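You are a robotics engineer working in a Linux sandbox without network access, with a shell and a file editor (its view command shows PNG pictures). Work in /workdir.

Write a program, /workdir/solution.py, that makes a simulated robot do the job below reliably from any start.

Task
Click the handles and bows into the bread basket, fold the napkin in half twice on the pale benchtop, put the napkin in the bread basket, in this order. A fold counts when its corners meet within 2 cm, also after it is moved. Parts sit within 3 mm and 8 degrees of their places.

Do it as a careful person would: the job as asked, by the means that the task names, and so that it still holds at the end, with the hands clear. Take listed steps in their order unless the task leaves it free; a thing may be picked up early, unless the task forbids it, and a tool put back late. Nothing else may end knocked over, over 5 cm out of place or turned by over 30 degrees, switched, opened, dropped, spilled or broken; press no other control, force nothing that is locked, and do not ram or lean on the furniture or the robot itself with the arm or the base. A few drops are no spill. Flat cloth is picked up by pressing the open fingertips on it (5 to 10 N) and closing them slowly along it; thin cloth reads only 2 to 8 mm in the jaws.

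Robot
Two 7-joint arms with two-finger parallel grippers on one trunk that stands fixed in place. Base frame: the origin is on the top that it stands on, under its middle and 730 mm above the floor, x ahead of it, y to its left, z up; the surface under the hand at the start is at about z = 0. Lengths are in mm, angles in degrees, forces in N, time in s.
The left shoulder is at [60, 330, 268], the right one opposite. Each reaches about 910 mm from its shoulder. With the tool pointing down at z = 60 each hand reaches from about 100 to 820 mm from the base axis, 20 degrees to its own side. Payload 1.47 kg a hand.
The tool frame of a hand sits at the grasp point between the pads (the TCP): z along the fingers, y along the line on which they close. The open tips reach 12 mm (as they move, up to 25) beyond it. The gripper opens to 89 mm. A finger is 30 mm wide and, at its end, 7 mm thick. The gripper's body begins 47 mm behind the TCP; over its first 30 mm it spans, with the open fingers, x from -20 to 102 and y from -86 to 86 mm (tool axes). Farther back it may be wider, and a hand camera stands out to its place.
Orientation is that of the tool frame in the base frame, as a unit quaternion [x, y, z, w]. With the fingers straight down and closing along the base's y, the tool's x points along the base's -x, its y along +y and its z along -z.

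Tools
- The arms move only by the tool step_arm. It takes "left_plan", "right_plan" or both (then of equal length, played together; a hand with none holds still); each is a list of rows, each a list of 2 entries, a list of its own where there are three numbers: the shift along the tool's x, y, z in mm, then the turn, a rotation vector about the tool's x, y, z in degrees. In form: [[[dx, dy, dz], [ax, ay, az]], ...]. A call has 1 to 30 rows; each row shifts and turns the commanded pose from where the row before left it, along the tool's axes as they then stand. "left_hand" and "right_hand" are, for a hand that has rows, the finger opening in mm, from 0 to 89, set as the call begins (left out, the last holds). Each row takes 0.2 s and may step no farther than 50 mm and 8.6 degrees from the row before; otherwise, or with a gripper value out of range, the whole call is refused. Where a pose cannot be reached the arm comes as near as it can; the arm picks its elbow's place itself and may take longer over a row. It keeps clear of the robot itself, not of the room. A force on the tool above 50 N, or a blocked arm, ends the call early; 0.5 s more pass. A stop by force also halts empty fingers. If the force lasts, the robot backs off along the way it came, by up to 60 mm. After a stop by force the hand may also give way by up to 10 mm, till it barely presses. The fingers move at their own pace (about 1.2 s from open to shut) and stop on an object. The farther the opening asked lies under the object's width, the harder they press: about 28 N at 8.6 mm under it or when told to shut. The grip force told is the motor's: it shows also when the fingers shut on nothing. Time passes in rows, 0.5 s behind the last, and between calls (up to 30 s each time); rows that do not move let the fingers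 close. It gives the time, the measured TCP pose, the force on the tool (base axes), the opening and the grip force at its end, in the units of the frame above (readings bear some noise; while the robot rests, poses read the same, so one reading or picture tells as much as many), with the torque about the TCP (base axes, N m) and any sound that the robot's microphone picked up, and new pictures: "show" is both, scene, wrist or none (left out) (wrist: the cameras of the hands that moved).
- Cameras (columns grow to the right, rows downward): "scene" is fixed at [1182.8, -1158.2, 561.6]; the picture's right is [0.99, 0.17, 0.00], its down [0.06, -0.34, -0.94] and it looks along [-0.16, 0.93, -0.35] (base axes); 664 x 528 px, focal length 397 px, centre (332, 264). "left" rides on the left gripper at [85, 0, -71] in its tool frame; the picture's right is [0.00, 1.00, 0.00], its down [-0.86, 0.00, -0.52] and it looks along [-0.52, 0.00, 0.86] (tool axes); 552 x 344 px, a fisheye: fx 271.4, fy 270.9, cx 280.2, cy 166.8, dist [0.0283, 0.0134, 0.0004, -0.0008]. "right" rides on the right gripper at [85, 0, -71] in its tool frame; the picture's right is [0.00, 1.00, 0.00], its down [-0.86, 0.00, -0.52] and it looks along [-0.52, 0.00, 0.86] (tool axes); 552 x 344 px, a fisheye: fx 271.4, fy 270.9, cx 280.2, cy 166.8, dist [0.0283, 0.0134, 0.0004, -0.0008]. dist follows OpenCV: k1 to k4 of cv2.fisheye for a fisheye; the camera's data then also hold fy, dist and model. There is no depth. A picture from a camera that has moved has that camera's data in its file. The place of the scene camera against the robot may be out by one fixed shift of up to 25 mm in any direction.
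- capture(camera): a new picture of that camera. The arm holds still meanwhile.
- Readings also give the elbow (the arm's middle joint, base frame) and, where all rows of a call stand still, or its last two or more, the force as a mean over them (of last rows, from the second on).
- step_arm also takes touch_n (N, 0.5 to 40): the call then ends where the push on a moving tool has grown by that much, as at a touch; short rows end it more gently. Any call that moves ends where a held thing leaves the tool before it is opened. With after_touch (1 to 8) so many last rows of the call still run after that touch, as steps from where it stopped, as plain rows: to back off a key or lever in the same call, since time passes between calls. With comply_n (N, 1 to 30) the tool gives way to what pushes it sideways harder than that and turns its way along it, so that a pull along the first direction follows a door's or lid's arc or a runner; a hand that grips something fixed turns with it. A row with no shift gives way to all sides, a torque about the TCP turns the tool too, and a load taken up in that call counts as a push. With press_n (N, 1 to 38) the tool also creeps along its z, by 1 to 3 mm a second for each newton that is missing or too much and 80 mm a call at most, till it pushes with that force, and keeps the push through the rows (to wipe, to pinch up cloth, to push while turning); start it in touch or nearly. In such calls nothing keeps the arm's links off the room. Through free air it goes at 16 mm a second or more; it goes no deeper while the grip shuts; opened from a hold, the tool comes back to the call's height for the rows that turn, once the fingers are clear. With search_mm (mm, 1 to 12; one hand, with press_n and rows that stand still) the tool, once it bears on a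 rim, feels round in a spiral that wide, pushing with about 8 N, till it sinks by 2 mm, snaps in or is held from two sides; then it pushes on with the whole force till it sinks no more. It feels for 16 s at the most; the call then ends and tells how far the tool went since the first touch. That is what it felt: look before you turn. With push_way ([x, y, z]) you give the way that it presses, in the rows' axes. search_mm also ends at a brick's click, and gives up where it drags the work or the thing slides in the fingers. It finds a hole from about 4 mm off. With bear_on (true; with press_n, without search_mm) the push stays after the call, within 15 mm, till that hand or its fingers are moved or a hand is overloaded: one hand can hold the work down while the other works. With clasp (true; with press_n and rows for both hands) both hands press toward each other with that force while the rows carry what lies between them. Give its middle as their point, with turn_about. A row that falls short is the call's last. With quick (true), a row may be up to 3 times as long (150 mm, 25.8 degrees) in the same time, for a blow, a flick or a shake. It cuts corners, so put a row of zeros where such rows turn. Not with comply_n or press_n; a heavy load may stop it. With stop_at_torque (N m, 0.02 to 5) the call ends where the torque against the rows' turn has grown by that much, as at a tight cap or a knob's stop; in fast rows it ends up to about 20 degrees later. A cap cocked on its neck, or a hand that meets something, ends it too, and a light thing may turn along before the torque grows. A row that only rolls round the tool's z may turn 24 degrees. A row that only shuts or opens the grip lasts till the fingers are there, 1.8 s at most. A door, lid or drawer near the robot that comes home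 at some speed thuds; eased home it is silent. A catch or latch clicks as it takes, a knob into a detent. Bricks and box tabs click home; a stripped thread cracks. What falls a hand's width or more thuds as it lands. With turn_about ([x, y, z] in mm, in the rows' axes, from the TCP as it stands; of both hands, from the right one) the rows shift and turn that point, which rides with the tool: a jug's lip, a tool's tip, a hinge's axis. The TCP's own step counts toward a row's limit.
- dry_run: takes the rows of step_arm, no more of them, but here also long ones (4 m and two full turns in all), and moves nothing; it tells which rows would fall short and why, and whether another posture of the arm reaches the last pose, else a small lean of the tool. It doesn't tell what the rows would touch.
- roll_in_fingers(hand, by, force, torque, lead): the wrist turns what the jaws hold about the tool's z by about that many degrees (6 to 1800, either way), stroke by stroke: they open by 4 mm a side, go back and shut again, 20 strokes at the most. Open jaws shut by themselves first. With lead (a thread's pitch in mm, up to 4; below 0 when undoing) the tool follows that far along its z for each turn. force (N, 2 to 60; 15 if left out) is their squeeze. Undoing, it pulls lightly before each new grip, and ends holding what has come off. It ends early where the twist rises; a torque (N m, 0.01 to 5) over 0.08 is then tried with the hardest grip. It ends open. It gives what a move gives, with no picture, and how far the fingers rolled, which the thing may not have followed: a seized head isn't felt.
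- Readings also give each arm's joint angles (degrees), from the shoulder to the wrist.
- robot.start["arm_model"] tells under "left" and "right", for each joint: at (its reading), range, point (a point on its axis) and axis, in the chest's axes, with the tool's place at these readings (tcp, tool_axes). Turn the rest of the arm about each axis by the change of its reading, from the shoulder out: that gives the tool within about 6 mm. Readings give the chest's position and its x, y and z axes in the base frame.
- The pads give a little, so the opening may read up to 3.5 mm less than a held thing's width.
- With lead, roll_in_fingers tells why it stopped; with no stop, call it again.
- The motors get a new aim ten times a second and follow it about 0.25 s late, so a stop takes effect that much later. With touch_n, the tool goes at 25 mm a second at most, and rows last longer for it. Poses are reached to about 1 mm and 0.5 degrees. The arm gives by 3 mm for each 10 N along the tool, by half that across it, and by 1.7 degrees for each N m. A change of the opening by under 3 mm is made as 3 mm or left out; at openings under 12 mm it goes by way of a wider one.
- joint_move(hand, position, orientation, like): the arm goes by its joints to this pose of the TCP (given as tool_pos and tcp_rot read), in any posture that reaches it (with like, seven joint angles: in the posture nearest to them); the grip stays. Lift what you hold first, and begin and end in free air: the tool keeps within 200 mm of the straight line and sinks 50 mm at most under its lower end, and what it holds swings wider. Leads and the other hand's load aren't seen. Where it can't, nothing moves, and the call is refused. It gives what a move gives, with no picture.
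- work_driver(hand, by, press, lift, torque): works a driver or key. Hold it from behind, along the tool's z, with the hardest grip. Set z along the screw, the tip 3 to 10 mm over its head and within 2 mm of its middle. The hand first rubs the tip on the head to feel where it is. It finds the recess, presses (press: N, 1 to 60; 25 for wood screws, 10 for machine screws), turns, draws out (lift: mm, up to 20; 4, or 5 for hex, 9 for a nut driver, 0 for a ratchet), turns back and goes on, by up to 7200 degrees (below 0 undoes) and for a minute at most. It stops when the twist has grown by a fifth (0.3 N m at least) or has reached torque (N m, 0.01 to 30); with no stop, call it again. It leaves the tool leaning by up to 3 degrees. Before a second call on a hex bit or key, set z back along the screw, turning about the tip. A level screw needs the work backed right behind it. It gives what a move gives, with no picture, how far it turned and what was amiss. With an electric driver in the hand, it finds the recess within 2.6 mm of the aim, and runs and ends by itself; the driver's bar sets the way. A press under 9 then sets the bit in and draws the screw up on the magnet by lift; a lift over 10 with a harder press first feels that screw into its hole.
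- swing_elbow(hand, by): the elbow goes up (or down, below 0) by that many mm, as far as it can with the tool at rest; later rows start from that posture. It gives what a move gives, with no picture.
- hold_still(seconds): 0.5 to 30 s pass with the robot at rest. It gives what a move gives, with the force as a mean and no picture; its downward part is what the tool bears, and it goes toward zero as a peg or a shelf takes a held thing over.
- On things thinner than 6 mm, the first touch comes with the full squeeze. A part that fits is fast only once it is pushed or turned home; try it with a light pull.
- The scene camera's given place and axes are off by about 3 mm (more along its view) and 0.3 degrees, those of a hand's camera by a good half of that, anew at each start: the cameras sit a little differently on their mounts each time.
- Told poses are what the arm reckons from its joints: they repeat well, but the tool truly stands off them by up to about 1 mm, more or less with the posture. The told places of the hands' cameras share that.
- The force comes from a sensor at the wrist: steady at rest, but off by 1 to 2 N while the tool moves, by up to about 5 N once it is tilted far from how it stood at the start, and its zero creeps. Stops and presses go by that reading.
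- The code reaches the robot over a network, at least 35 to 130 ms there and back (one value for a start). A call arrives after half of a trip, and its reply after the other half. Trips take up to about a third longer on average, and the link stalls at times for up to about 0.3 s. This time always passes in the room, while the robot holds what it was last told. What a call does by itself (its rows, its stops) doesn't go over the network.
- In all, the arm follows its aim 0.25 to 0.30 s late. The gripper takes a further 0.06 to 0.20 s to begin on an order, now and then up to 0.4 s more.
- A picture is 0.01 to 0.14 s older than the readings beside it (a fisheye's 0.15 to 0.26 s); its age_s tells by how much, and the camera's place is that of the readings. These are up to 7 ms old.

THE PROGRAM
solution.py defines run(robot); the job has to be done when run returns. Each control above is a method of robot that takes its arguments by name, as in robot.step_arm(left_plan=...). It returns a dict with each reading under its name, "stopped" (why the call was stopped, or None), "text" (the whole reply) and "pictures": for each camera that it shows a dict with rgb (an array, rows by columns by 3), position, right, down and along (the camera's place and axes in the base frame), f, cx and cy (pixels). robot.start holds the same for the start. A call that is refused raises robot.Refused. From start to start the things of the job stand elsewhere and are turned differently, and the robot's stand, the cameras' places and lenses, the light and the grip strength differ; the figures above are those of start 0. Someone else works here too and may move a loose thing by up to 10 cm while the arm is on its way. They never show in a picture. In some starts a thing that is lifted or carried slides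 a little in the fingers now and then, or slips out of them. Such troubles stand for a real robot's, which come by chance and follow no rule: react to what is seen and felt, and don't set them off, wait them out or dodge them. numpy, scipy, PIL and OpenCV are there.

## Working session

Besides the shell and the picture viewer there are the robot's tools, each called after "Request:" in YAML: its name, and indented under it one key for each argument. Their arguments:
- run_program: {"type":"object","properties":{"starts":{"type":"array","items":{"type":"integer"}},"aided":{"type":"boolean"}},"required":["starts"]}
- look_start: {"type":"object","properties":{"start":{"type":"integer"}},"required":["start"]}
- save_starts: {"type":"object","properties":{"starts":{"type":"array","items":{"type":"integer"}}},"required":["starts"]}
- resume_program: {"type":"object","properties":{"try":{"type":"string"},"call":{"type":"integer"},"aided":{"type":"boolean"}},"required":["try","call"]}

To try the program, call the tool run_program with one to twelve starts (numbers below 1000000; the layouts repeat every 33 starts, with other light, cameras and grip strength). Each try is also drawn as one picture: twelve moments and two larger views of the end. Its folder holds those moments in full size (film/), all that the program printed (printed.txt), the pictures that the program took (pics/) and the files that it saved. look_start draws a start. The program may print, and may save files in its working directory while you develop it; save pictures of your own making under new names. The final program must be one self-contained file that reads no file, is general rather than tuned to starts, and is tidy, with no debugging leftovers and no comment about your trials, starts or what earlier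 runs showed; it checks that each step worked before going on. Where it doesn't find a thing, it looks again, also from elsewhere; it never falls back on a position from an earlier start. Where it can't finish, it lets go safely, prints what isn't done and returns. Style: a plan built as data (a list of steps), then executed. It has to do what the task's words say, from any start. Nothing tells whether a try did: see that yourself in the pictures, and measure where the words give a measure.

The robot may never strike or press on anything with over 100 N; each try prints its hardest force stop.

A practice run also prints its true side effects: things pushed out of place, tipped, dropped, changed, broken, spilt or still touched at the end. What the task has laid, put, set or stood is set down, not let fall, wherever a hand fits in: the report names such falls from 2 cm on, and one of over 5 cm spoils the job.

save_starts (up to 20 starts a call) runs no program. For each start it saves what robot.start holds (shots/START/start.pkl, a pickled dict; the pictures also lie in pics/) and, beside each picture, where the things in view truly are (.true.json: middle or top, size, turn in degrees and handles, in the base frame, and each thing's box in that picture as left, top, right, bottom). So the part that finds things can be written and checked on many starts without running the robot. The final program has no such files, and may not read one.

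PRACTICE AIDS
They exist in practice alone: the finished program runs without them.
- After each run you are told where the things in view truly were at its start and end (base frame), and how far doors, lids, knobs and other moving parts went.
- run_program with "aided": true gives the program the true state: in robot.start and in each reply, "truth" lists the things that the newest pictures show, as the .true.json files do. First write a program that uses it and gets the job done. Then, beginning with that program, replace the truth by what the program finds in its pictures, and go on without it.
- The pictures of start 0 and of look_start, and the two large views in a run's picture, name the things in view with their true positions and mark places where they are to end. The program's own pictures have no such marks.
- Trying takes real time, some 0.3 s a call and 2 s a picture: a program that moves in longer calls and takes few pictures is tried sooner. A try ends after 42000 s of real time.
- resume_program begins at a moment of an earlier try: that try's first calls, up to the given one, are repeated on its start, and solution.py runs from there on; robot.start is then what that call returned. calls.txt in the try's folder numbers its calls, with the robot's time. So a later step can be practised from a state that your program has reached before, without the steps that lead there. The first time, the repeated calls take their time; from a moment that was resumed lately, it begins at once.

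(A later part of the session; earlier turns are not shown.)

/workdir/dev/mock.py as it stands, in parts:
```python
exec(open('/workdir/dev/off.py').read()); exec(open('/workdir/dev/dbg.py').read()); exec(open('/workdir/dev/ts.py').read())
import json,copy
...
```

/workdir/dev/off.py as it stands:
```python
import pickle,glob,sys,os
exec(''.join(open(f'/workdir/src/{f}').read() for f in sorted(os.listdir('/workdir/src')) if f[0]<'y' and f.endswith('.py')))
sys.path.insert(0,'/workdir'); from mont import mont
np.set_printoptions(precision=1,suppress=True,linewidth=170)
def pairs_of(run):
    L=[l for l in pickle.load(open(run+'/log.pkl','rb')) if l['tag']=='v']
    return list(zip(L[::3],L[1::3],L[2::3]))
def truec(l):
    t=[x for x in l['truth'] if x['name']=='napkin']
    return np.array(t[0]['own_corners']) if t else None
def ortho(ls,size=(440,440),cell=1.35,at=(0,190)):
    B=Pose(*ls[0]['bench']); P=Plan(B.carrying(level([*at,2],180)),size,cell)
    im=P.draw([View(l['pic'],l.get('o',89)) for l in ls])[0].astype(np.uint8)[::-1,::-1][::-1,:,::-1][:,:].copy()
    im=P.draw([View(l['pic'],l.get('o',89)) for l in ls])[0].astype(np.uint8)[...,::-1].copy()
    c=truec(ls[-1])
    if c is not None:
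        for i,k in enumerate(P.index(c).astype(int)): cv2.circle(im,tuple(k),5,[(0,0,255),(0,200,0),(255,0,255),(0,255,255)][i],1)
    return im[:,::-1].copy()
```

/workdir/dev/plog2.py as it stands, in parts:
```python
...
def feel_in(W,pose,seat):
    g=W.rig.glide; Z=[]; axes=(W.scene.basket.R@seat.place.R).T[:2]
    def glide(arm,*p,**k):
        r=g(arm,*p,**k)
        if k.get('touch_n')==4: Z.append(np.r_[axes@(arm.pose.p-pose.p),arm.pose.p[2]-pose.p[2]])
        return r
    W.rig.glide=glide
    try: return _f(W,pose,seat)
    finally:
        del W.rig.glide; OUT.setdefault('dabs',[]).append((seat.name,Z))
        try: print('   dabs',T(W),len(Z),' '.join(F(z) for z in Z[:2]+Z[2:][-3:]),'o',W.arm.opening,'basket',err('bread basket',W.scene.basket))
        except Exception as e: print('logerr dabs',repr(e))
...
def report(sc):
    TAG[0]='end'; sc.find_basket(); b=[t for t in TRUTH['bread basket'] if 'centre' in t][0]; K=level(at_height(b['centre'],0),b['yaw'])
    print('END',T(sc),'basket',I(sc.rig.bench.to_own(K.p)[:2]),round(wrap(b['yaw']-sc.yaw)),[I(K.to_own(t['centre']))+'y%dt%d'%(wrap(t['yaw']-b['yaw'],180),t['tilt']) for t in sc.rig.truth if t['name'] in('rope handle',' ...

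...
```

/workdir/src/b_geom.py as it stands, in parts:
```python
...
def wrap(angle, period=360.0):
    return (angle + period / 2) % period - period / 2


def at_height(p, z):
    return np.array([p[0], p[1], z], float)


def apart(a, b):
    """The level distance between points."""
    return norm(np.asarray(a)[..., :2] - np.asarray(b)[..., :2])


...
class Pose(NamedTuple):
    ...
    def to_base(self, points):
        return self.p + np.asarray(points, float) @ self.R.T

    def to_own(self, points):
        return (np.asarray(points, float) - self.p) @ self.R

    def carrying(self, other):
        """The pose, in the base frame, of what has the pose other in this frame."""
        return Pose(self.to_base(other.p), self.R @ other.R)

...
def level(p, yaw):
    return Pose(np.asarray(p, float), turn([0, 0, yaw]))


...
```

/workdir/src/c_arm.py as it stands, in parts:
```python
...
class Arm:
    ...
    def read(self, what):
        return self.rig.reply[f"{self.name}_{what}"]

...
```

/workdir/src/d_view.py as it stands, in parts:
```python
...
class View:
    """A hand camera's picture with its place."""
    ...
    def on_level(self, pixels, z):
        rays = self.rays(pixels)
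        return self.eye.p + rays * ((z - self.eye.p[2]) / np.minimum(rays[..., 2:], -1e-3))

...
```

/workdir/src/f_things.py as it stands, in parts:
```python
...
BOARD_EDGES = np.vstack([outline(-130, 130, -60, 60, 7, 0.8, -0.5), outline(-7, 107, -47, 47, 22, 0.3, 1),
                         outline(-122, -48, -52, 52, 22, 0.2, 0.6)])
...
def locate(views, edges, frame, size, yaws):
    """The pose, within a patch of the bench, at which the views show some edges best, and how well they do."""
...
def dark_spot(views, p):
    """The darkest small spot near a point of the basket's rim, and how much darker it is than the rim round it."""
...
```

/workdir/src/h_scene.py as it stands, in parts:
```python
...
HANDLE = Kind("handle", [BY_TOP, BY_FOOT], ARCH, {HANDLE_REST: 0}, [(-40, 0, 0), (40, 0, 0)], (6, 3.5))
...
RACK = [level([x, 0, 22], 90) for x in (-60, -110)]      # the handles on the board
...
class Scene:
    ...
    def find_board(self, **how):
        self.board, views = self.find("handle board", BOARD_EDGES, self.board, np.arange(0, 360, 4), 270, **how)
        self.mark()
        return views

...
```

```bash
cd /workdir; cat > sh.sh <<'E'
#!/bin/bash
# sh.sh run start [from] [n] : compact log
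grep -v "^    approach l-\?[0-9]* short -\?[0-3]\.[0-9] t[6-9]\|^cpu" /workdir/runs/$1_start$2/log.txt | sed 's/; the commanded pose is now the measured one//; s/setback (click in the \([a-z]*\) \([a-z]\)[a-z]*)/SB \1 \2/; s/done: click in the/DONE/; s/ basket \[.*//' | uniq -c | sed 's/^ *1 //' | tail -n +${3:-1} | head -${4:-200} | cut -c1-${5:-135}
E
chmod +x sh.sh; for s in 113 152; do echo == $s; ./sh.sh 105 $s; done
```

```text
== 113
  105 take top r l-0 hold [0,13] o 9.0  firm
DROP 0.6
SB left h: the handle has slipped
  136 take top r l0 hold [0,13] o 9.0  firm
    approach l0 short 10.9 t0
   dabs 161 1 [-0.2,-0.1,4.5] o 10.5
   pressed 25 166 True dz -0.8
DONE left handle
   fallen 230 t93(93) d[1.5,0.4,0.6] y0 at[277,-214,7]
  226 take foot r l-43 hold [-10,2] o 11.3 t93(93) d[1.5,0.4,0.6] y0 at[277,-214,7] firm
    approach l50 short 9.7 t0
   dabs 258 1 [0.7,0.2,2.5] o 14.0
    approach l0 short 0.1 
   pressed 38 290 True z 124
DONE right handle
      3    see []
  358 take loops l l-40 hold [6,4] o 38.2 t90(90) d[-0.9,1.1,0.8] y1 firm
   measure [0.5,0.3,0.4] t90(90) d[1.1,0.1,0.8] y0 firm
   measure [0.3,-0.5,0.5] t23(23) d[-0.1,0.2,0.7] y1 firm
    approach l50 short 9.4 t0
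   dabs 392 5 [-0.3,0.5,8.0] [-0.4,-0.2,8.3] [0.3,-0.3,8.1] [1.1,0.1,9.6] [-1.5,1.2,2.5] o 46.8
   see ['t10(0) d[-2.2,-0.5,0.6] y0']
    approach l0 short -0.9 
   pressed 38 435 True z 86
DONE left bow
  470 take loops r l-42 hold [-12,2] o 37.8 t51(51) d[-1.3,0.2,1.2] y1 firm
   measure [0.0,0.1,0.3] t51(51) d[-1.4,0.4,1.1] y-0 firm
   measure [0.1,-0.5,0.1] t27(28) d[-0.1,0.0,2.1] y-0 firm
    approach l9 short 8.4 t0
   dabs 508 4 [-0.4,-0.2,8.1] [-0.3,1.9,0.6] [4.6,1.1,8.5] [0.2,2.4,1.8] o 46.8
   see ['t11(0) d[-2.0,-0.9,0.6] y0']
    approach l0 short -0.9 
   pressed 38 543 True z 86
DONE middle bow
  571 take loops r l20 hold [6,-1] o 38.2 t180(180) d[-1.0,-0.1,0.4] y-2 
   measure [-0.1,0.4,0.1] t179(180) d[-0.6,-0.6,0.1] y-1 
    approach l-60 short -0.5 t100
   laid [-520,480]
  619 take loops r l20 hold [6,0] o 37.8 t180(180) d[-0.5,-0.5,0.5] y0 
   measure [0.3,-0.6,0.6] t179(180) d[-0.7,-0.2,0.4] y0 
    approach l-59 short -0.3 t100
   laid [-520,320]
  666 take loops r l20 hold [6,-1] o 38.2 t180(180) d[0.0,-0.5,0.4] y0 
   measure [0.6,-0.0,0.6] t179(180) d[-1.0,-0.0,0.3] y0 
   !! step_arm 670.1 stopped in row 2 (right hand): the arm was blocked
   !! joint_move 671.6 stopped (right hand): the force on the tool passed its limit at 50 N (the readings are from after the stop); the
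   sw the right arm was held up: stopped (right hand): the force on the tool passed its limit at 50 N (the readings are from after the 
    approach l-60 short -0.2 t100
   laid [-520,320]
  716 take loops r l-60 hold [-15,7] o 38.2 t180(180) d[-0.4,0.2,-0.3] y0 
   measure [0.3,1.3,0.4] t179(180) d[-0.7,0.7,-0.5] y-1 
   laid [-520,480]
SB right b: no grip is found for the right bow
  763 take loops r l-50 hold [-7,2] o 37.8 t90(90) d[-0.9,-0.1,1.3] y-0 firm
   measure [0.2,-0.7,1.1] t92(90) d[-0.9,0.2,1.7] y0 firm
   !! joint_move 769.5 stopped (right hand): the arm was blocked (forearm on something outside)
   sw the right arm was held up: stopped (right hand): the arm was blocked (forearm on something outside) [-40.0, -92.0, -40.0, 140.0, 
   !! joint_move 775.0 stopped (right hand): the arm was blocked
   sw the right arm was held up: stopped (right hand): the arm was blocked [-34.0, -88.0, -35.0, 144.0, -153.0, 70.0, 143.0]
   !! joint_move 777.1 stopped (right hand): the arm was blocked (forearm on something outside)
   sw the right arm was held up: stopped (right hand): the arm was blocked (forearm on something outside) [-36.0, -87.0, -33.0, 143.0, 
   measure [0.2,0.6,0.3] t60(58) d[-0.6,0.3,2.2] y-0 firm
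    approach l42 short 9.0 t0
   dabs 828 5 [0.3,1.2,7.8] [-0.5,0.1,9.1] [-0.1,2.4,2.4] [4.5,1.5,8.9] [-0.6,2.2,2.4] o 46.8
   see ['t0(0) d[-0.8,-0.5,1.2] y1']
SB right b: the right bow does not stand in line
   see ['t0(0) d[-0.5,-0.4,1.1] y0']
  876 take loops r l10 hold [0,8] o 46.8 t0(0) d[-0.5,-0.4,1.1] y0 firm
   measure [-0.0,0.1,-0.2] t2(0) d[0.2,0.5,0.5] y-0 firm
   measure [-0.0,-0.3,0.0] t26(28) d[-0.2,0.2,0.5] y-0 firm
    approach l8 short 10.4 t1
   dabs 898 2 [0.6,0.4,8.5] [-0.1,0.8,2.7] o 46.8
EXC TimeoutError('limit') [('run', 2134), ('execute', 1955), ('click_in', 1528), ('set_in', 1523), ('release', 1370), ('rise', 410), ('
== 152
  102 take top r l20 hold [0,13] o 9.6  firm
DROP 0.6
SB left h: the handle has slipped
  135 take top r l20 hold [0,13] o 9.6  firm
    approach l20 short 10.2 t0
   dabs 176 8 [-0.1,-0.4,10.0] [1.2,0.3,10.0] [-1.0,1.3,9.0] [-0.6,1.3,8.0] [-1.3,1.5,1.7] o 11.2
   pressed 25 181 False dz 0.9
    approach l20 short 13.4 t0
   dabs 227 13 [0.2,-0.1,13.6] [-1.6,0.2,13.3] [1.9,3.3,5.5] [6.9,3.0,13.2] [1.7,2.8,5.9] o 11.2
    approach l-14 short 1.2 
   !! step_arm 251.4 stopped in row 10 (right hand): the arm was blocked
   pressed 38 253 True z 124
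DONE left handle
SB right h: the fingers missed the handle
   fallen 230 t93(93) d[0.8,-0.4,0.6] y-1 at[342,45,7]
  317 take foot r l-53 hold [-11,3] o 11.2 t93(93) d[0.8,-0.4,0.6] y-1 at[342,45,7] firm
    approach l40 short 11.3 t0
   dabs 341 1 [-0.4,-0.5,4.7] o 14.0
    approach l0 short 0.4 
   pressed 38 367 True z 124
DONE right handle
      2    see []
   see ['t0(0) d[-0.2,-2.2,0.9] y1']
  433 take loops r l20 hold [0,4] o 38.0 t0(0) d[-0.0,-2.3,1.2] y1 firm
   measure [-0.3,-0.0,0.2] t2(0) d[0.4,0.7,0.7] y-1 firm
   measure [0.0,-0.5,0.3] t3(7) d[2.6,0.7,1.3] y-0 firm
   sw the right arm finds no way to [195. 312. 190.] [61.0, 33.0, 8.0, 85.0, 21.0, 85.0, 68.0]
   dabs 447 0  o 38.0
SB left b: the right arm can't get there
   measure [-0.2,0.6,0.1] t2(7) d[2.1,1.2,1.1] y-0 firm
   sw the right arm finds no way to [195. 313. 190.] [61.0, 33.0, 8.0, 85.0, 22.0, 86.0, 68.0]
   dabs 459 0  o 38.0
SB left b: the right arm can't get there
   measure [-0.3,-0.3,0.0] t2(7) d[2.3,1.1,0.9] y-1 firm
   sw the right arm finds no way to [196. 313. 190.] [61.0, 33.0, 8.0, 86.0, 23.0, 85.0, 67.0]
   dabs 472 0  o 38.0
SB left b: the right arm can't get there
   laid [80,160]
  526 take loops l l-16 hold [6,4] o 38.0 t66(66) d[0.8,0.3,0.9] y-0 firm
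   measure [-0.9,0.2,-0.6] t65(66) d[0.0,-1.7,0.7] y0 firm
   measure [-0.3,-1.2,-0.1] t22(23) d[0.6,-1.1,0.3] y-0 firm
    approach l49 short 10.9 t0
   dabs 548 1 [0.4,0.2,3.5] o 46.8
   see ['t0(0) d[0.4,-1.8,0.7] y-0']
    approach l28 short 5.1 
   pressed 38 595 True z 88
DONE left bow
  631 take loops r l-28 hold [-6,0] o 38.0 t50(48) d[-0.3,-1.6,0.1] y-0 firm
   measure [-0.2,-0.1,0.1] t52(48) d[-0.2,-0.5,-0.2] y-1 firm
   sw the right arm finds no way to [192. 234. 190.] [63.0, 7.0, 8.0, 113.0, 14.0, 60.0, 96.0]
   measure [0.3,0.2,0.7] t6(4) d[1.4,0.2,1.2] y-4 firm
    approach l33 short 9.5 t0
   dabs 662 1 [-0.3,0.3,2.5] o 46.8
   see ['t0(0) d[0.4,0.1,1.6] y-1']
SB middle b: the middle bow does not stand in line
   see ['t0(0) d[0.8,-0.1,1.4] y-2']
   sw the right arm finds no way to [191. 237. 190.] [64.0, 22.0, 6.0, 102.0, 10.0, 56.0, 78.0]
SB middle b: the right arm can't get there
   see ['t0(0) d[0.1,0.5,1.0] y-2']
  724 take loops r l30 hold [7,7] o 46.8 t0(0) d[0.1,0.5,1.0] y-2 firm
   measure [-0.6,0.3,0.1] t3(0) d[0.9,0.6,0.6] y-2 firm
   sw the right arm finds no way to [192. 234. 190.] [58.0, 7.0, 13.0, 113.0, 13.0, 59.0, 96.0]
   measure [-0.3,0.0,0.1] t7(3) d[0.4,0.1,0.3] y-2 firm
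SB middle b: the right hand can't bring the middle bow to its seat
   laid [120,200]
  786 take loops r l16 hold [-6,2] o 37.6 t66(66) d[0.9,-0.4,1.6] y0 firm
   measure [-1.0,-0.3,-0.5] t66(66) d[1.0,-0.1,0.8] y-0 
   laid [120,200]
  830 take loops r l-16 hold [6,2] o 38.0 t66(66) d[1.4,-0.1,0.8] y0 firm
   measure [-0.7,-0.4,-0.2] t66(66) d[0.3,0.3,0.3] y-0 firm
   sw the right arm finds no way to [192. 234. 190.] [60.0, 9.0, 6.0, 111.0, 14.0, 59.0, 96.0]
   measure [0.2,0.4,0.2] t23(23) d[1.4,0.2,0.2] y-0 firm
    approach l50 short 10.6 t0
   dabs 862 3 [-0.3,1.0,8.9] [0.4,-1.0,10.5] [-0.7,0.9,3.0] o 46.8
   see ['t0(0) d[0.7,0.4,0.9] y-2']
   sw the right arm finds no way to [184. 231. 190.] [69.0, 22.0, 1.0, 101.0, 1.0, 42.0, 77.0]
SB middle b: the right arm can't get there
   see ['t0(0) d[1.4,0.2,1.6] y-1']
EXC TimeoutError('limit') [('run', 2134), ('execute', 1955), ('click_in', 1530), ('press_home', 1468), ('new', 2072), ('approach', 1313
```

```bash
cd /workdir && for s in 99 103 149; do echo == $s; ./sh.sh 105 $s 1 30; done; echo == 100;  ./sh.sh 105 100 | grep -v measure | tail -n +12; echo == 117;  ./sh.sh 105 117 | grep -v "measure\|approach"
```

```text
== 99
  92 take top r l30 hold [1,12] o 8.7  firm
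    approach l30 short 10.8 t0
   dabs 118 3 [0.3,-0.3,10.8] [-2.1,-0.1,9.0] [-2.1,0.4,4.0] o 10.9
   pressed 25 123 True dz -0.6
DONE left handle
  147 take top r l-0 hold [0,13] o 8.7  firm
DROP 0.3
SB right h: the handle has slipped
   fallen 230 t93(93) d[0.1,1.3,0.6] y-0 at[496,-233,7]
  214 take foot r l-43 hold [-11,2] o 11.5 t93(93) d[0.1,1.3,0.6] y-0 at[496,-233,7] firm
SB right h: the right hand can't bring the right handle to its seat
   laid [120,200]
   fallen 230 t93(93) d[0.0,-1.2,0.6] y-0 at[356,-22,7]
  279 take foot l l-3 hold [-1,1] o 12.3 t93(93) d[0.0,-1.2,0.6] y-0 at[356,-22,7] 
   sw the left arm finds no way to [-149.   61.  190.] [84.0, -8.0, 6.0, 127.0, -1.0, 68.0, 159.0]
   sw the left arm finds no way to [  83. -163.  240.] [87.0, -8.0, 4.0, 127.0, 3.0, 68.0, -65.0]
   sw the left arm finds no way to [ 165. -190.  240.] [83.0, -8.0, 7.0, 127.0, -1.0, 68.0, 19.0]
   laid [240,480]
   fallen 230 t93(93) d[-0.7,1.4,0.6] y-0 at[40,-115,7]
   sw the left arm finds no way to [  82. -109.  190.] [74.0, 2.0, 8.0, 122.0, 6.0, 76.0, 18.0]
SB right h: the left arm can't get there
SB right h: the fingers missed the handle
   fallen 230 t93(93) d[0.0,2.0,0.6] y0 at[40,-115,7]
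  466 take foot r l-13 hold [0,2] o 12.0 t93(93) d[0.0,2.0,0.6] y0 at[40,-115,7] 
   !! joint_move 468.4 stopped (right hand): the arm was blocked
   sw the right arm was held up: stopped (right hand): the arm was blocked [79.0, -42.0, 9.0, 149.0, -6.0, 77.0, 112.0]
   !! joint_move 469.7 stopped (right hand): the arm was blocked (upper arm on something outside)
   sw the right arm was held up: stopped (right hand): the arm was blocked (upper arm on something outside) [79.0, -42.0, 9.0, 150.0, -
   !! joint_move 470.9 stopped (right hand): the arm was blocked (upper arm on something outside)
   sw the right arm was held up: stopped (right hand): the arm was blocked (upper arm on something outside) [79.0, -42.0, 9.0, 150.0, -
== 103
  89 take top r l0 hold [0,13] o 8.6  firm
    approach l0 short 8.3 t0
   dabs 110 1 [-0.3,0.1,2.8] o 10.8
   pressed 25 114 True dz -3.5
DONE left handle
  142 take top r l-0 hold [-1,13] o 8.6  firm
DROP 1.0
SB right h: the handle has slipped
   fallen 230 t93(93) d[-0.4,-0.4,0.8] y-1 at[386,172,12]
  201 take foot r l-43 hold [-10,2] o 11.5 t93(93) d[-0.4,-0.4,0.8] y-1 at[386,172,12] firm
   laid [80,200]
   fallen 230 t93(93) d[1.4,0.3,0.6] y0 at[361,-28,7]
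  272 take foot r l-53 hold [-10,2] o 11.2 t93(93) d[1.4,0.3,0.6] y0 at[361,-28,7] firm
    approach l40 short 10.6 t0
   dabs 366 24 [-0.1,0.4,9.4] [0.4,-1.1,10.4] [0.6,1.6,8.5] [-0.7,1.6,10.4] [1.2,0.8,4.9] o 14.0
    approach l0 short -1.5 
   pressed 38 391 False z 99
SB right h: the right handle has not clicked
    approach l0 short -5.5 
SB right h: the right handle has not clicked
SB right h: the fallen handle is nowhere to be seen
SB right h: the fingers missed the handle
      2 SB right h: the fallen handle is nowhere to be seen
SB right h: the fingers missed the handle
EXC TimeoutError('limit') [('run', 2134), ('execute', 1955), ('click_in', 1528), ('set_in', 1509), ('fetch_handle', 2128), ('fetch_hand
== 149
  86 take top l l-0 hold [0,12] o 8.6  firm
DROP 0.6
SB left h: the handle has slipped
  117 take top l l0 hold [0,13] o 9.4  firm
    approach l0 short 0.8 t0
   dabs 145 2 [-0.5,0.4,0.6] [1.9,-0.6,-6.4] o 10.4
   pressed 25 150 True dz -10.5
DONE left handle
SB right h: the fingers missed the handle
      4 SB right h: the fallen handle is nowhere to be seen
EXC TimeoutError('limit') [('run', 2134), ('execute', 1955), ('click_in', 1528), ('set_in', 1509), ('fetch_handle', 2128), ('fetch_hand
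== 100
   fallen 230 t93(93) d[-0.0,1.8,0.6] y1 at[348,-64,7]
  273 take foot l l-43 hold [-11,2] o 11.5 t93(93) d[-0.0,1.8,0.6] y1 at[348,-64,7] firm
    approach l50 short 11.6 t0
   dabs 294 1 [0.2,-0.5,5.1] o 14.1
    approach l0 short -0.1 
   pressed 38 324 True z 123
DONE right handle
      3    see []
  380 take loops r l-60 hold [0,5] o 38.4 t90(90) d[-0.1,1.4,0.2] y-1 firm
    approach l32 short 10.1 t0
   dabs 400 1 [0.3,0.1,2.9] o 46.7
   see ['t0(0) d[-0.2,0.6,1.4] y-1']
    approach l0 short -1.1 
   pressed 38 438 True z 86
DONE left bow
  475 take loops r l-20 hold [-11,7] o 38.4 t90(91) d[0.8,-0.1,-0.1] y0 
   laid [-400,480]
   !! step_arm 507.6 stopped in row 2 (right hand): the arm was blocked (forearm on something outside)
SB middle b: the right hand did not get to its place: stopped in row 2 (right hand): the arm was blocked (forearm on something outside)
  535 take loops r l-40 hold [-11,3] o 38.4 t90(90) d[0.0,0.3,0.6] y0 firm
    approach l49 short 10.9 t0
   dabs 559 1 [-0.3,0.7,3.5] o 46.7
   see ['t0(0) d[0.5,-0.3,0.7] y-1']
SB middle b: the middle bow does not stand in line
   see ['t0(0) d[0.5,-0.3,0.6] y-0']
  600 take loops r l10 hold [0,9] o 46.7 t0(0) d[0.5,-0.3,0.6] y-0 firm
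    approach l8 short 11.0 t0
   dabs 630 5 [0.8,-0.1,10.6] [-0.7,0.8,9.7] [-0.0,1.5,3.6] [4.7,1.0,10.7] [0.1,1.9,3.2] o 46.7
   see ['t0(0) d[0.1,0.2,0.5] y1']
    approach l14 short 1.5 
   pressed 38 662 True z 88
DONE middle bow
  693 take loops r l-60 hold [-11,4] o 38.4 t180(180) d[-0.4,0.1,-1.2] y-1 
   laid [-400,480]
  744 take loops r l-60 hold [-6,5] o 38.4 t90(90) d[-0.3,0.7,-0.2] y0 firm
   sw the right arm finds no way to [168.  99. 236.] [78.0, -7.0, 6.0, 125.0, -20.0, -44.0, 95.0]
    approach l32 short 10.3 t0
   dabs 777 3 [0.5,-0.4,9.4] [-0.4,0.9,10.3] [-0.5,-1.0,3.3] o 46.7
   see ['t8(0) d[0.4,1.1,0.2] y0']
    approach l14 short 2.2 
   pressed 38 822 True z 89
DONE right bow
END 833
== 117
  103 take top r l0 hold [-1,12] o 8.7  firm
DROP 0.0
SB left h: the handle has slipped
  125 take top r l-0 hold [0,13] o 8.7  firm
   dabs 144 1 [-0.5,-0.3,4.8] o 10.8
   pressed 25 149 True dz -0.5
DONE left handle
  178 take top r l-0 hold [0,13] o 8.7  firm
   dabs 219 8 [0.2,0.3,11.3] [-1.1,-0.3,10.9] [-0.4,-2.0,4.9] [4.6,-1.3,11.0] [0.5,-2.1,5.1] o 10.8
   pressed 25 223 True dz 0.0
DONE right handle
   see ['t98(90) d[-1.0,-0.4,-0.7] y2']
  266 take loops r l37 hold [11,6] o 38.9 t137(90) d[-1.9,1.4,-9.9] y7 
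   laid [-520,360]
  310 take loops r l-36 hold [-6,4] o 38.4 t66(66) d[-1.5,-0.8,0.7] y0 firm
   dabs 332 1 [-0.3,-0.1,2.3] o 46.7
   see ['t0(0) d[-0.1,-0.4,1.3] y-2']
   pressed 38 360 True z 88
DONE left bow
  394 take loops l l-30 hold [-6,-2] o 38.4 t90(90) d[2.2,1.1,0.4] y-1 
   laid [-40,160]
  450 take loops r l-60 hold [-7,6] o 38.0 t90(90) d[1.3,1.5,-0.6] y-0 firm
   dabs 476 3 [0.1,0.1,10.2] [-0.4,-1.2,10.8] [0.2,1.3,5.5] o 46.7
   see ['t0(0) d[0.1,-0.1,0.7] y0']
   pressed 38 513 True z 86
DONE middle bow
   !! step_arm 547.8 stopped in row 1 (right hand): the held thing left the tool
SB right b: the fingers missed the bow
  592 take loops r l-26 hold [-1,0] o 38.4 t51(49) d[1.6,1.4,-0.1] y0 firm
   dabs 614 1 [0.6,-0.3,7.4] o 42.8
   see ['t0(0) d[0.1,-0.6,1.2] y1']
   pressed 38 647 True z 86
DONE right bow
END 653
```

```bash
cd /workdir && ./sh.sh 105 142 | grep -v "measure\|fallen"
```

```text
  104 take top r l40 hold [-1,13] o 9.0  firm
DROP 0.6
SB left h: the handle has slipped
  137 take top r l40 hold [0,12] o 9.0  firm
    approach l40 short 10.0 t0
   dabs 164 2 [0.7,-0.1,10.0] [-1.3,-0.4,2.6] o 10.9
   pressed 25 168 True dz -3.2
DONE left handle
  232 take foot r l-43 hold [-10,3] o 11.5 t93(93) d[0.1,1.3,0.6] y-0 at[366,-87,7] firm
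   laid [120,200]
  289 take foot l l-43 hold [-10,3] o 11.5 t93(93) d[-2.2,-0.5,0.6] y1 at[359,-22,7] firm
   laid [120,400]
  341 take foot l l-43 hold [-11,2] o 11.2 t93(93) d[0.4,1.5,0.6] y0 at[214,-154,7] firm
    approach l50 short 9.8 t0
   dabs 377 3 [-0.2,0.3,9.7] [1.9,-0.2,9.7] [-2.5,-0.5,2.7] o 14.1
    approach l0 short 0.8 
   pressed 38 411 True z 124
DONE right handle
      3    see []
   !! step_arm 472.7 stopped in row 4 (right hand): the held thing left the tool
  473 take loops r l-0 hold [0,7] o 0.3 t0(2) d[-1.1,1.2,-0.5] y0 firm
SB left b: the bow has slipped
  512 take loops r l30 hold [7,-1] o 38.1 t180(180) d[-0.2,1.1,-1.1] y-0 
   !! joint_move 521.6 stopped (right hand): the held thing left the tool
   sw the right arm was held up: stopped (right hand): the held thing left the tool [-16.0, -6.0, 4.0, 129.0, 29.0, 68.0, -52.0]
   laid []
  573 take loops r l-60 hold [-12,2] o 35.2 t180(180) d[-0.4,-0.1,-1.3] y0 
    approach l27 short -1.7 t100
   laid [-400,480]
  623 take loops r l-60 hold [-6,5] o 37.8 t90(90) d[-0.4,1.4,-0.3] y1 firm
    approach l32 short 10.4 t0
   dabs 662 5 [-0.0,-0.2,10.4] [0.1,2.1,2.9] [4.8,1.6,9.3] [0.2,2.1,7.4] [-0.1,2.3,3.5] o 46.7
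   see ['t0(0) d[-1.9,-0.7,0.5] y-1']
    approach l0 short -0.4 
   pressed 38 701 True z 87
DONE left bow
  739 take loops r l-2 hold [-1,6] o 37.8 t21(21) d[-0.6,0.8,-0.7] y-0 firm
    approach l21 short 7.2 t0
   dabs 797 12 [0.2,0.1,7.0] [-0.3,-1.7,6.7] [-0.1,3.5,0.7] [5.2,2.7,6.9] [-0.1,3.6,-0.1] o 45.1
   see ['t0(0) d[-1.5,-1.0,0.6] y1']
SB middle b: the middle bow does not stand in line
   see ['t0(0) d[-1.7,-1.0,0.6] y1']
  844 take loops r l10 hold [0,9] o 46.7 t0(0) d[-1.7,-1.0,0.6] y1 firm
    approach l8 short 11.4 t0
   dabs 870 3 [0.0,-0.1,10.6] [-0.2,-1.4,11.4] [-0.2,1.0,4.1] o 46.7
   see ['t0(0) d[-1.7,-1.0,0.6] y-0']
    approach l14 short 2.4 
EXC TimeoutError('limit') [('run', 2134), ('execute', 1955), ('click_in', 1530), ('press_home', 1470), ('new', 2072), ('press', 1441), 
```

```bash
cd /workdir && cat dev/mock.py | head -50; cat > /tmp/a.py <<'E'
exec(open('dev/off.py').read())
for run in sorted(glob.glob('runs/105_*')):
    L=pickle.load(open(run+'/log.pkl','rb')); o=[]; last={}
    for l in L:
        b=[t for t in l['truth'] if t['name']=='bread basket' and 'centre' in t]
        if not b: continue
        K=level(at_height(b[0]['centre'],0),b[0]['yaw'])
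        for t in l['truth']:
            if t['name']=='twine bow':
                c=K.to_own(t['centre'])
                if abs(c[1]-117)<6 and 45<c[2]<56:
                    k=round(c[0]/70); v=(round(wrap(t['yaw']-b[0]['yaw'],180)),round(c[2]),t['tilt'])
                    if last.get(k)!=v: last[k]=v; o.append(f"{k}@{l['t']:.0f}{l['tag'][:5]}:y{v[0]}z{v[1]}t{v[2]}")
    print(run,' '.join(o))
    r=[]
    for l in L:
        v=View(l['pic'],l['o'],Pose(*l['mount'])); b=[t for t in l['truth'] if t['name']=='handle board']
        if l['tag']!='survey' and b and apart(b[0]['centre'],v.on_level(np.array([280,100]),0))<60 and 250<v.eye.p[2]<285 and len(r)<3:
            B=locate([v],BOARD_EDGES,level(at_height(b[0]['centre'],0),0),(300,300),np.arange(0,360,4))[0]
            r.append([[round(float(dark_spot([v],p)[1]),2) for p in B.carrying(k).to_base(HANDLE.pegs)] for k in RACK])
    print('   ',str(r).replace(' ',''))
E
python3 /tmp/a.py
```

```text
exec(open('/workdir/dev/off.py').read()); exec(open('/workdir/dev/dbg.py').read()); exec(open('/workdir/dev/ts.py').read())
import json,copy
class Mock:
    class Refused(Exception): pass
    def __init__(self,n):
        self.start=pickle.load(open(f'/workdir/shots/{n}/start.pkl','rb'))
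        self.T=[];
        for f in sorted(glob.glob(f'/workdir/shots/{n}/**/*.true.json',recursive=True)):
            for t in json.load(open(f))['things']:
                if not any(t['name']==o['name'] and t.get('centre',t.get('top'))==o.get('centre',o.get('top')) for o in self.T): self.T.append(t)
        self.s={k:v for k,v in self.start.items() if k!='pictures'}; self.rig=None; self.grip=2.0; self.calls=0
    def setq(self,arm,q):
        P=arm.chain(q)[0]; self.s[arm.name+'_joint angles']=np.degrees(q).tolist()
    def setp(self,arm,P):
        self.s[arm.name+'_tool_pos']=P.p.tolist(); self.s[arm.name+'_tcp_rot']=Rotation.from_matrix(P.R).as_quat().tolist()
    def out(self): self.s['stopped']=None; self.s['text']=''; self.calls+=1; return dict(self.s)
    def step_arm(self,**a):
        if a.get('touch_n') and 'left_plan' in a and 'right_plan' in a:
            n=max(0,int((283-apart(*[x.pose.p for x in self.rig.arms]))/10)); a={**a,'left_plan':a['left_plan'][:min(n,2)],'right_plan':a['right_plan'][:min(n,2)]}
        for arm in self.rig.arms:
            P=arm.pose; q=arm.joints
            for sh,sp in a.get(arm.name+'_plan',[]):
                P=Pose(P.to_base(sh),P.R@turn(sp)); q2=arm.solve(P,q)
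                if q2 is None: print('   MOCK unreachable',arm.name,self.rig.bench.to_own(P.p).round())
                else: q=q2
            self.setp(arm,P); self.setq(arm,q)
            if arm.name+'_hand' in a: self.s[arm.name+'_opening']=max(a[arm.name+'_hand'],self.grip)
        self.s['t']+=0.5+0.2*max(len(a.get(n+'_plan',[])) for n in('left','right'))
        return self.out()
    def joint_move(self,hand,position,orientation,like):
        arm=[a for a in self.rig.arms if a.name==hand][0]
        self.setp(arm,Pose(np.array(position),Rotation.from_quat(orientation).as_matrix())); self.setq(arm,np.radians(like)); self.s['t']+=2.5; return self.out()
    def dry_run(self,**a): return {'text':''}
    def hold_still(self,**a): return self.out()
def mock(n):
    m=Mock(n); rig=Rig(m); m.rig=rig; rig.bench=true_bench(m.T); rig.see=lambda arm:None
    return m,rig,TrueScene(rig,m.T)
runs/105_start100 1@409appro:y0z50t0 1@542measu:y0z49t0 0@568appro:y4z50t0 0@639appro:y3z50t0 0@754measu:y3z49t0 -1@785appro:y-1z50t0 -1@832end:y-2z49t0
    [[[1.08,0.9],[0.0,0.14]],[[1.03,0.94],[0.0,0.74]]]
runs/105_start103 
    [[[0.93,0.0],[0.25,0.0]],[[0.86,0.72],[0.76,0.0]],[[0.57,0.52],[0.51,0.45]]]
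runs/105_start113 1@405appro:y0z50t0 1@482measu:y0z49t0 0@518appro:y-1z50t0 0@789measu:y-1z49t0 -1@836appro:y-3z50t0
    [[[1.08,0.8],[0.29,0.16]],[[1.0,0.83],[0.97,0.73]],[[1.0,0.94],[0.0,0.0]]]
runs/105_start117 1@340appro:y-6z50t0 1@376look_:y-7z49t0 0@485appro:y1z50t0 0@529look_:y1z49t0 -1@623appro:y0z50t0 -1@651end:y0z49t0
    [[[0.11,0.0],[0.24,0.0]],[[0.98,0.0],[0.2,0.0]]]
runs/105_start142 1@670appro:y-2z50t0 1@743measu:y-2z49t0 0@805appro:y-16z50t0 0@878appro:y1z50t0
    [[[0.99,0.75],[0.0,0.17]],[[0.95,0.76],[0.0,0.69]],[[1.2,0.98],[0.0,0.57]]]
runs/105_start149 
    [[[0.94,0.97],[0.0,0.0]],[[0.99,0.78],[0.0,0.0]],[[0.95,0.9],[0.92,0.71]]]
runs/105_start152 1@562appro:y0z50t0 1@605look_:y-3z49t0 0@671appro:y-11z50t0 0@871appro:y-3z50t0
    [[[0.85,0.65],[0.24,0.0]],[[0.83,0.68],[0.0,0.0]]]
runs/105_start99 1@843appro:y-1z50t0 1@883look_:y-1z49t0
    [[[0.99,0.77],[0.0,0.11]],[[0.96,0.77],[0.0,0.65]],[[0.98,0.87],[0.0,0.0]]]
```

View /workdir/runs/105_start113/film/09_738s.png

```text
The path /workdir/runs/105_start113/film/09_738s.png does not exist. Please provide a valid path.
```

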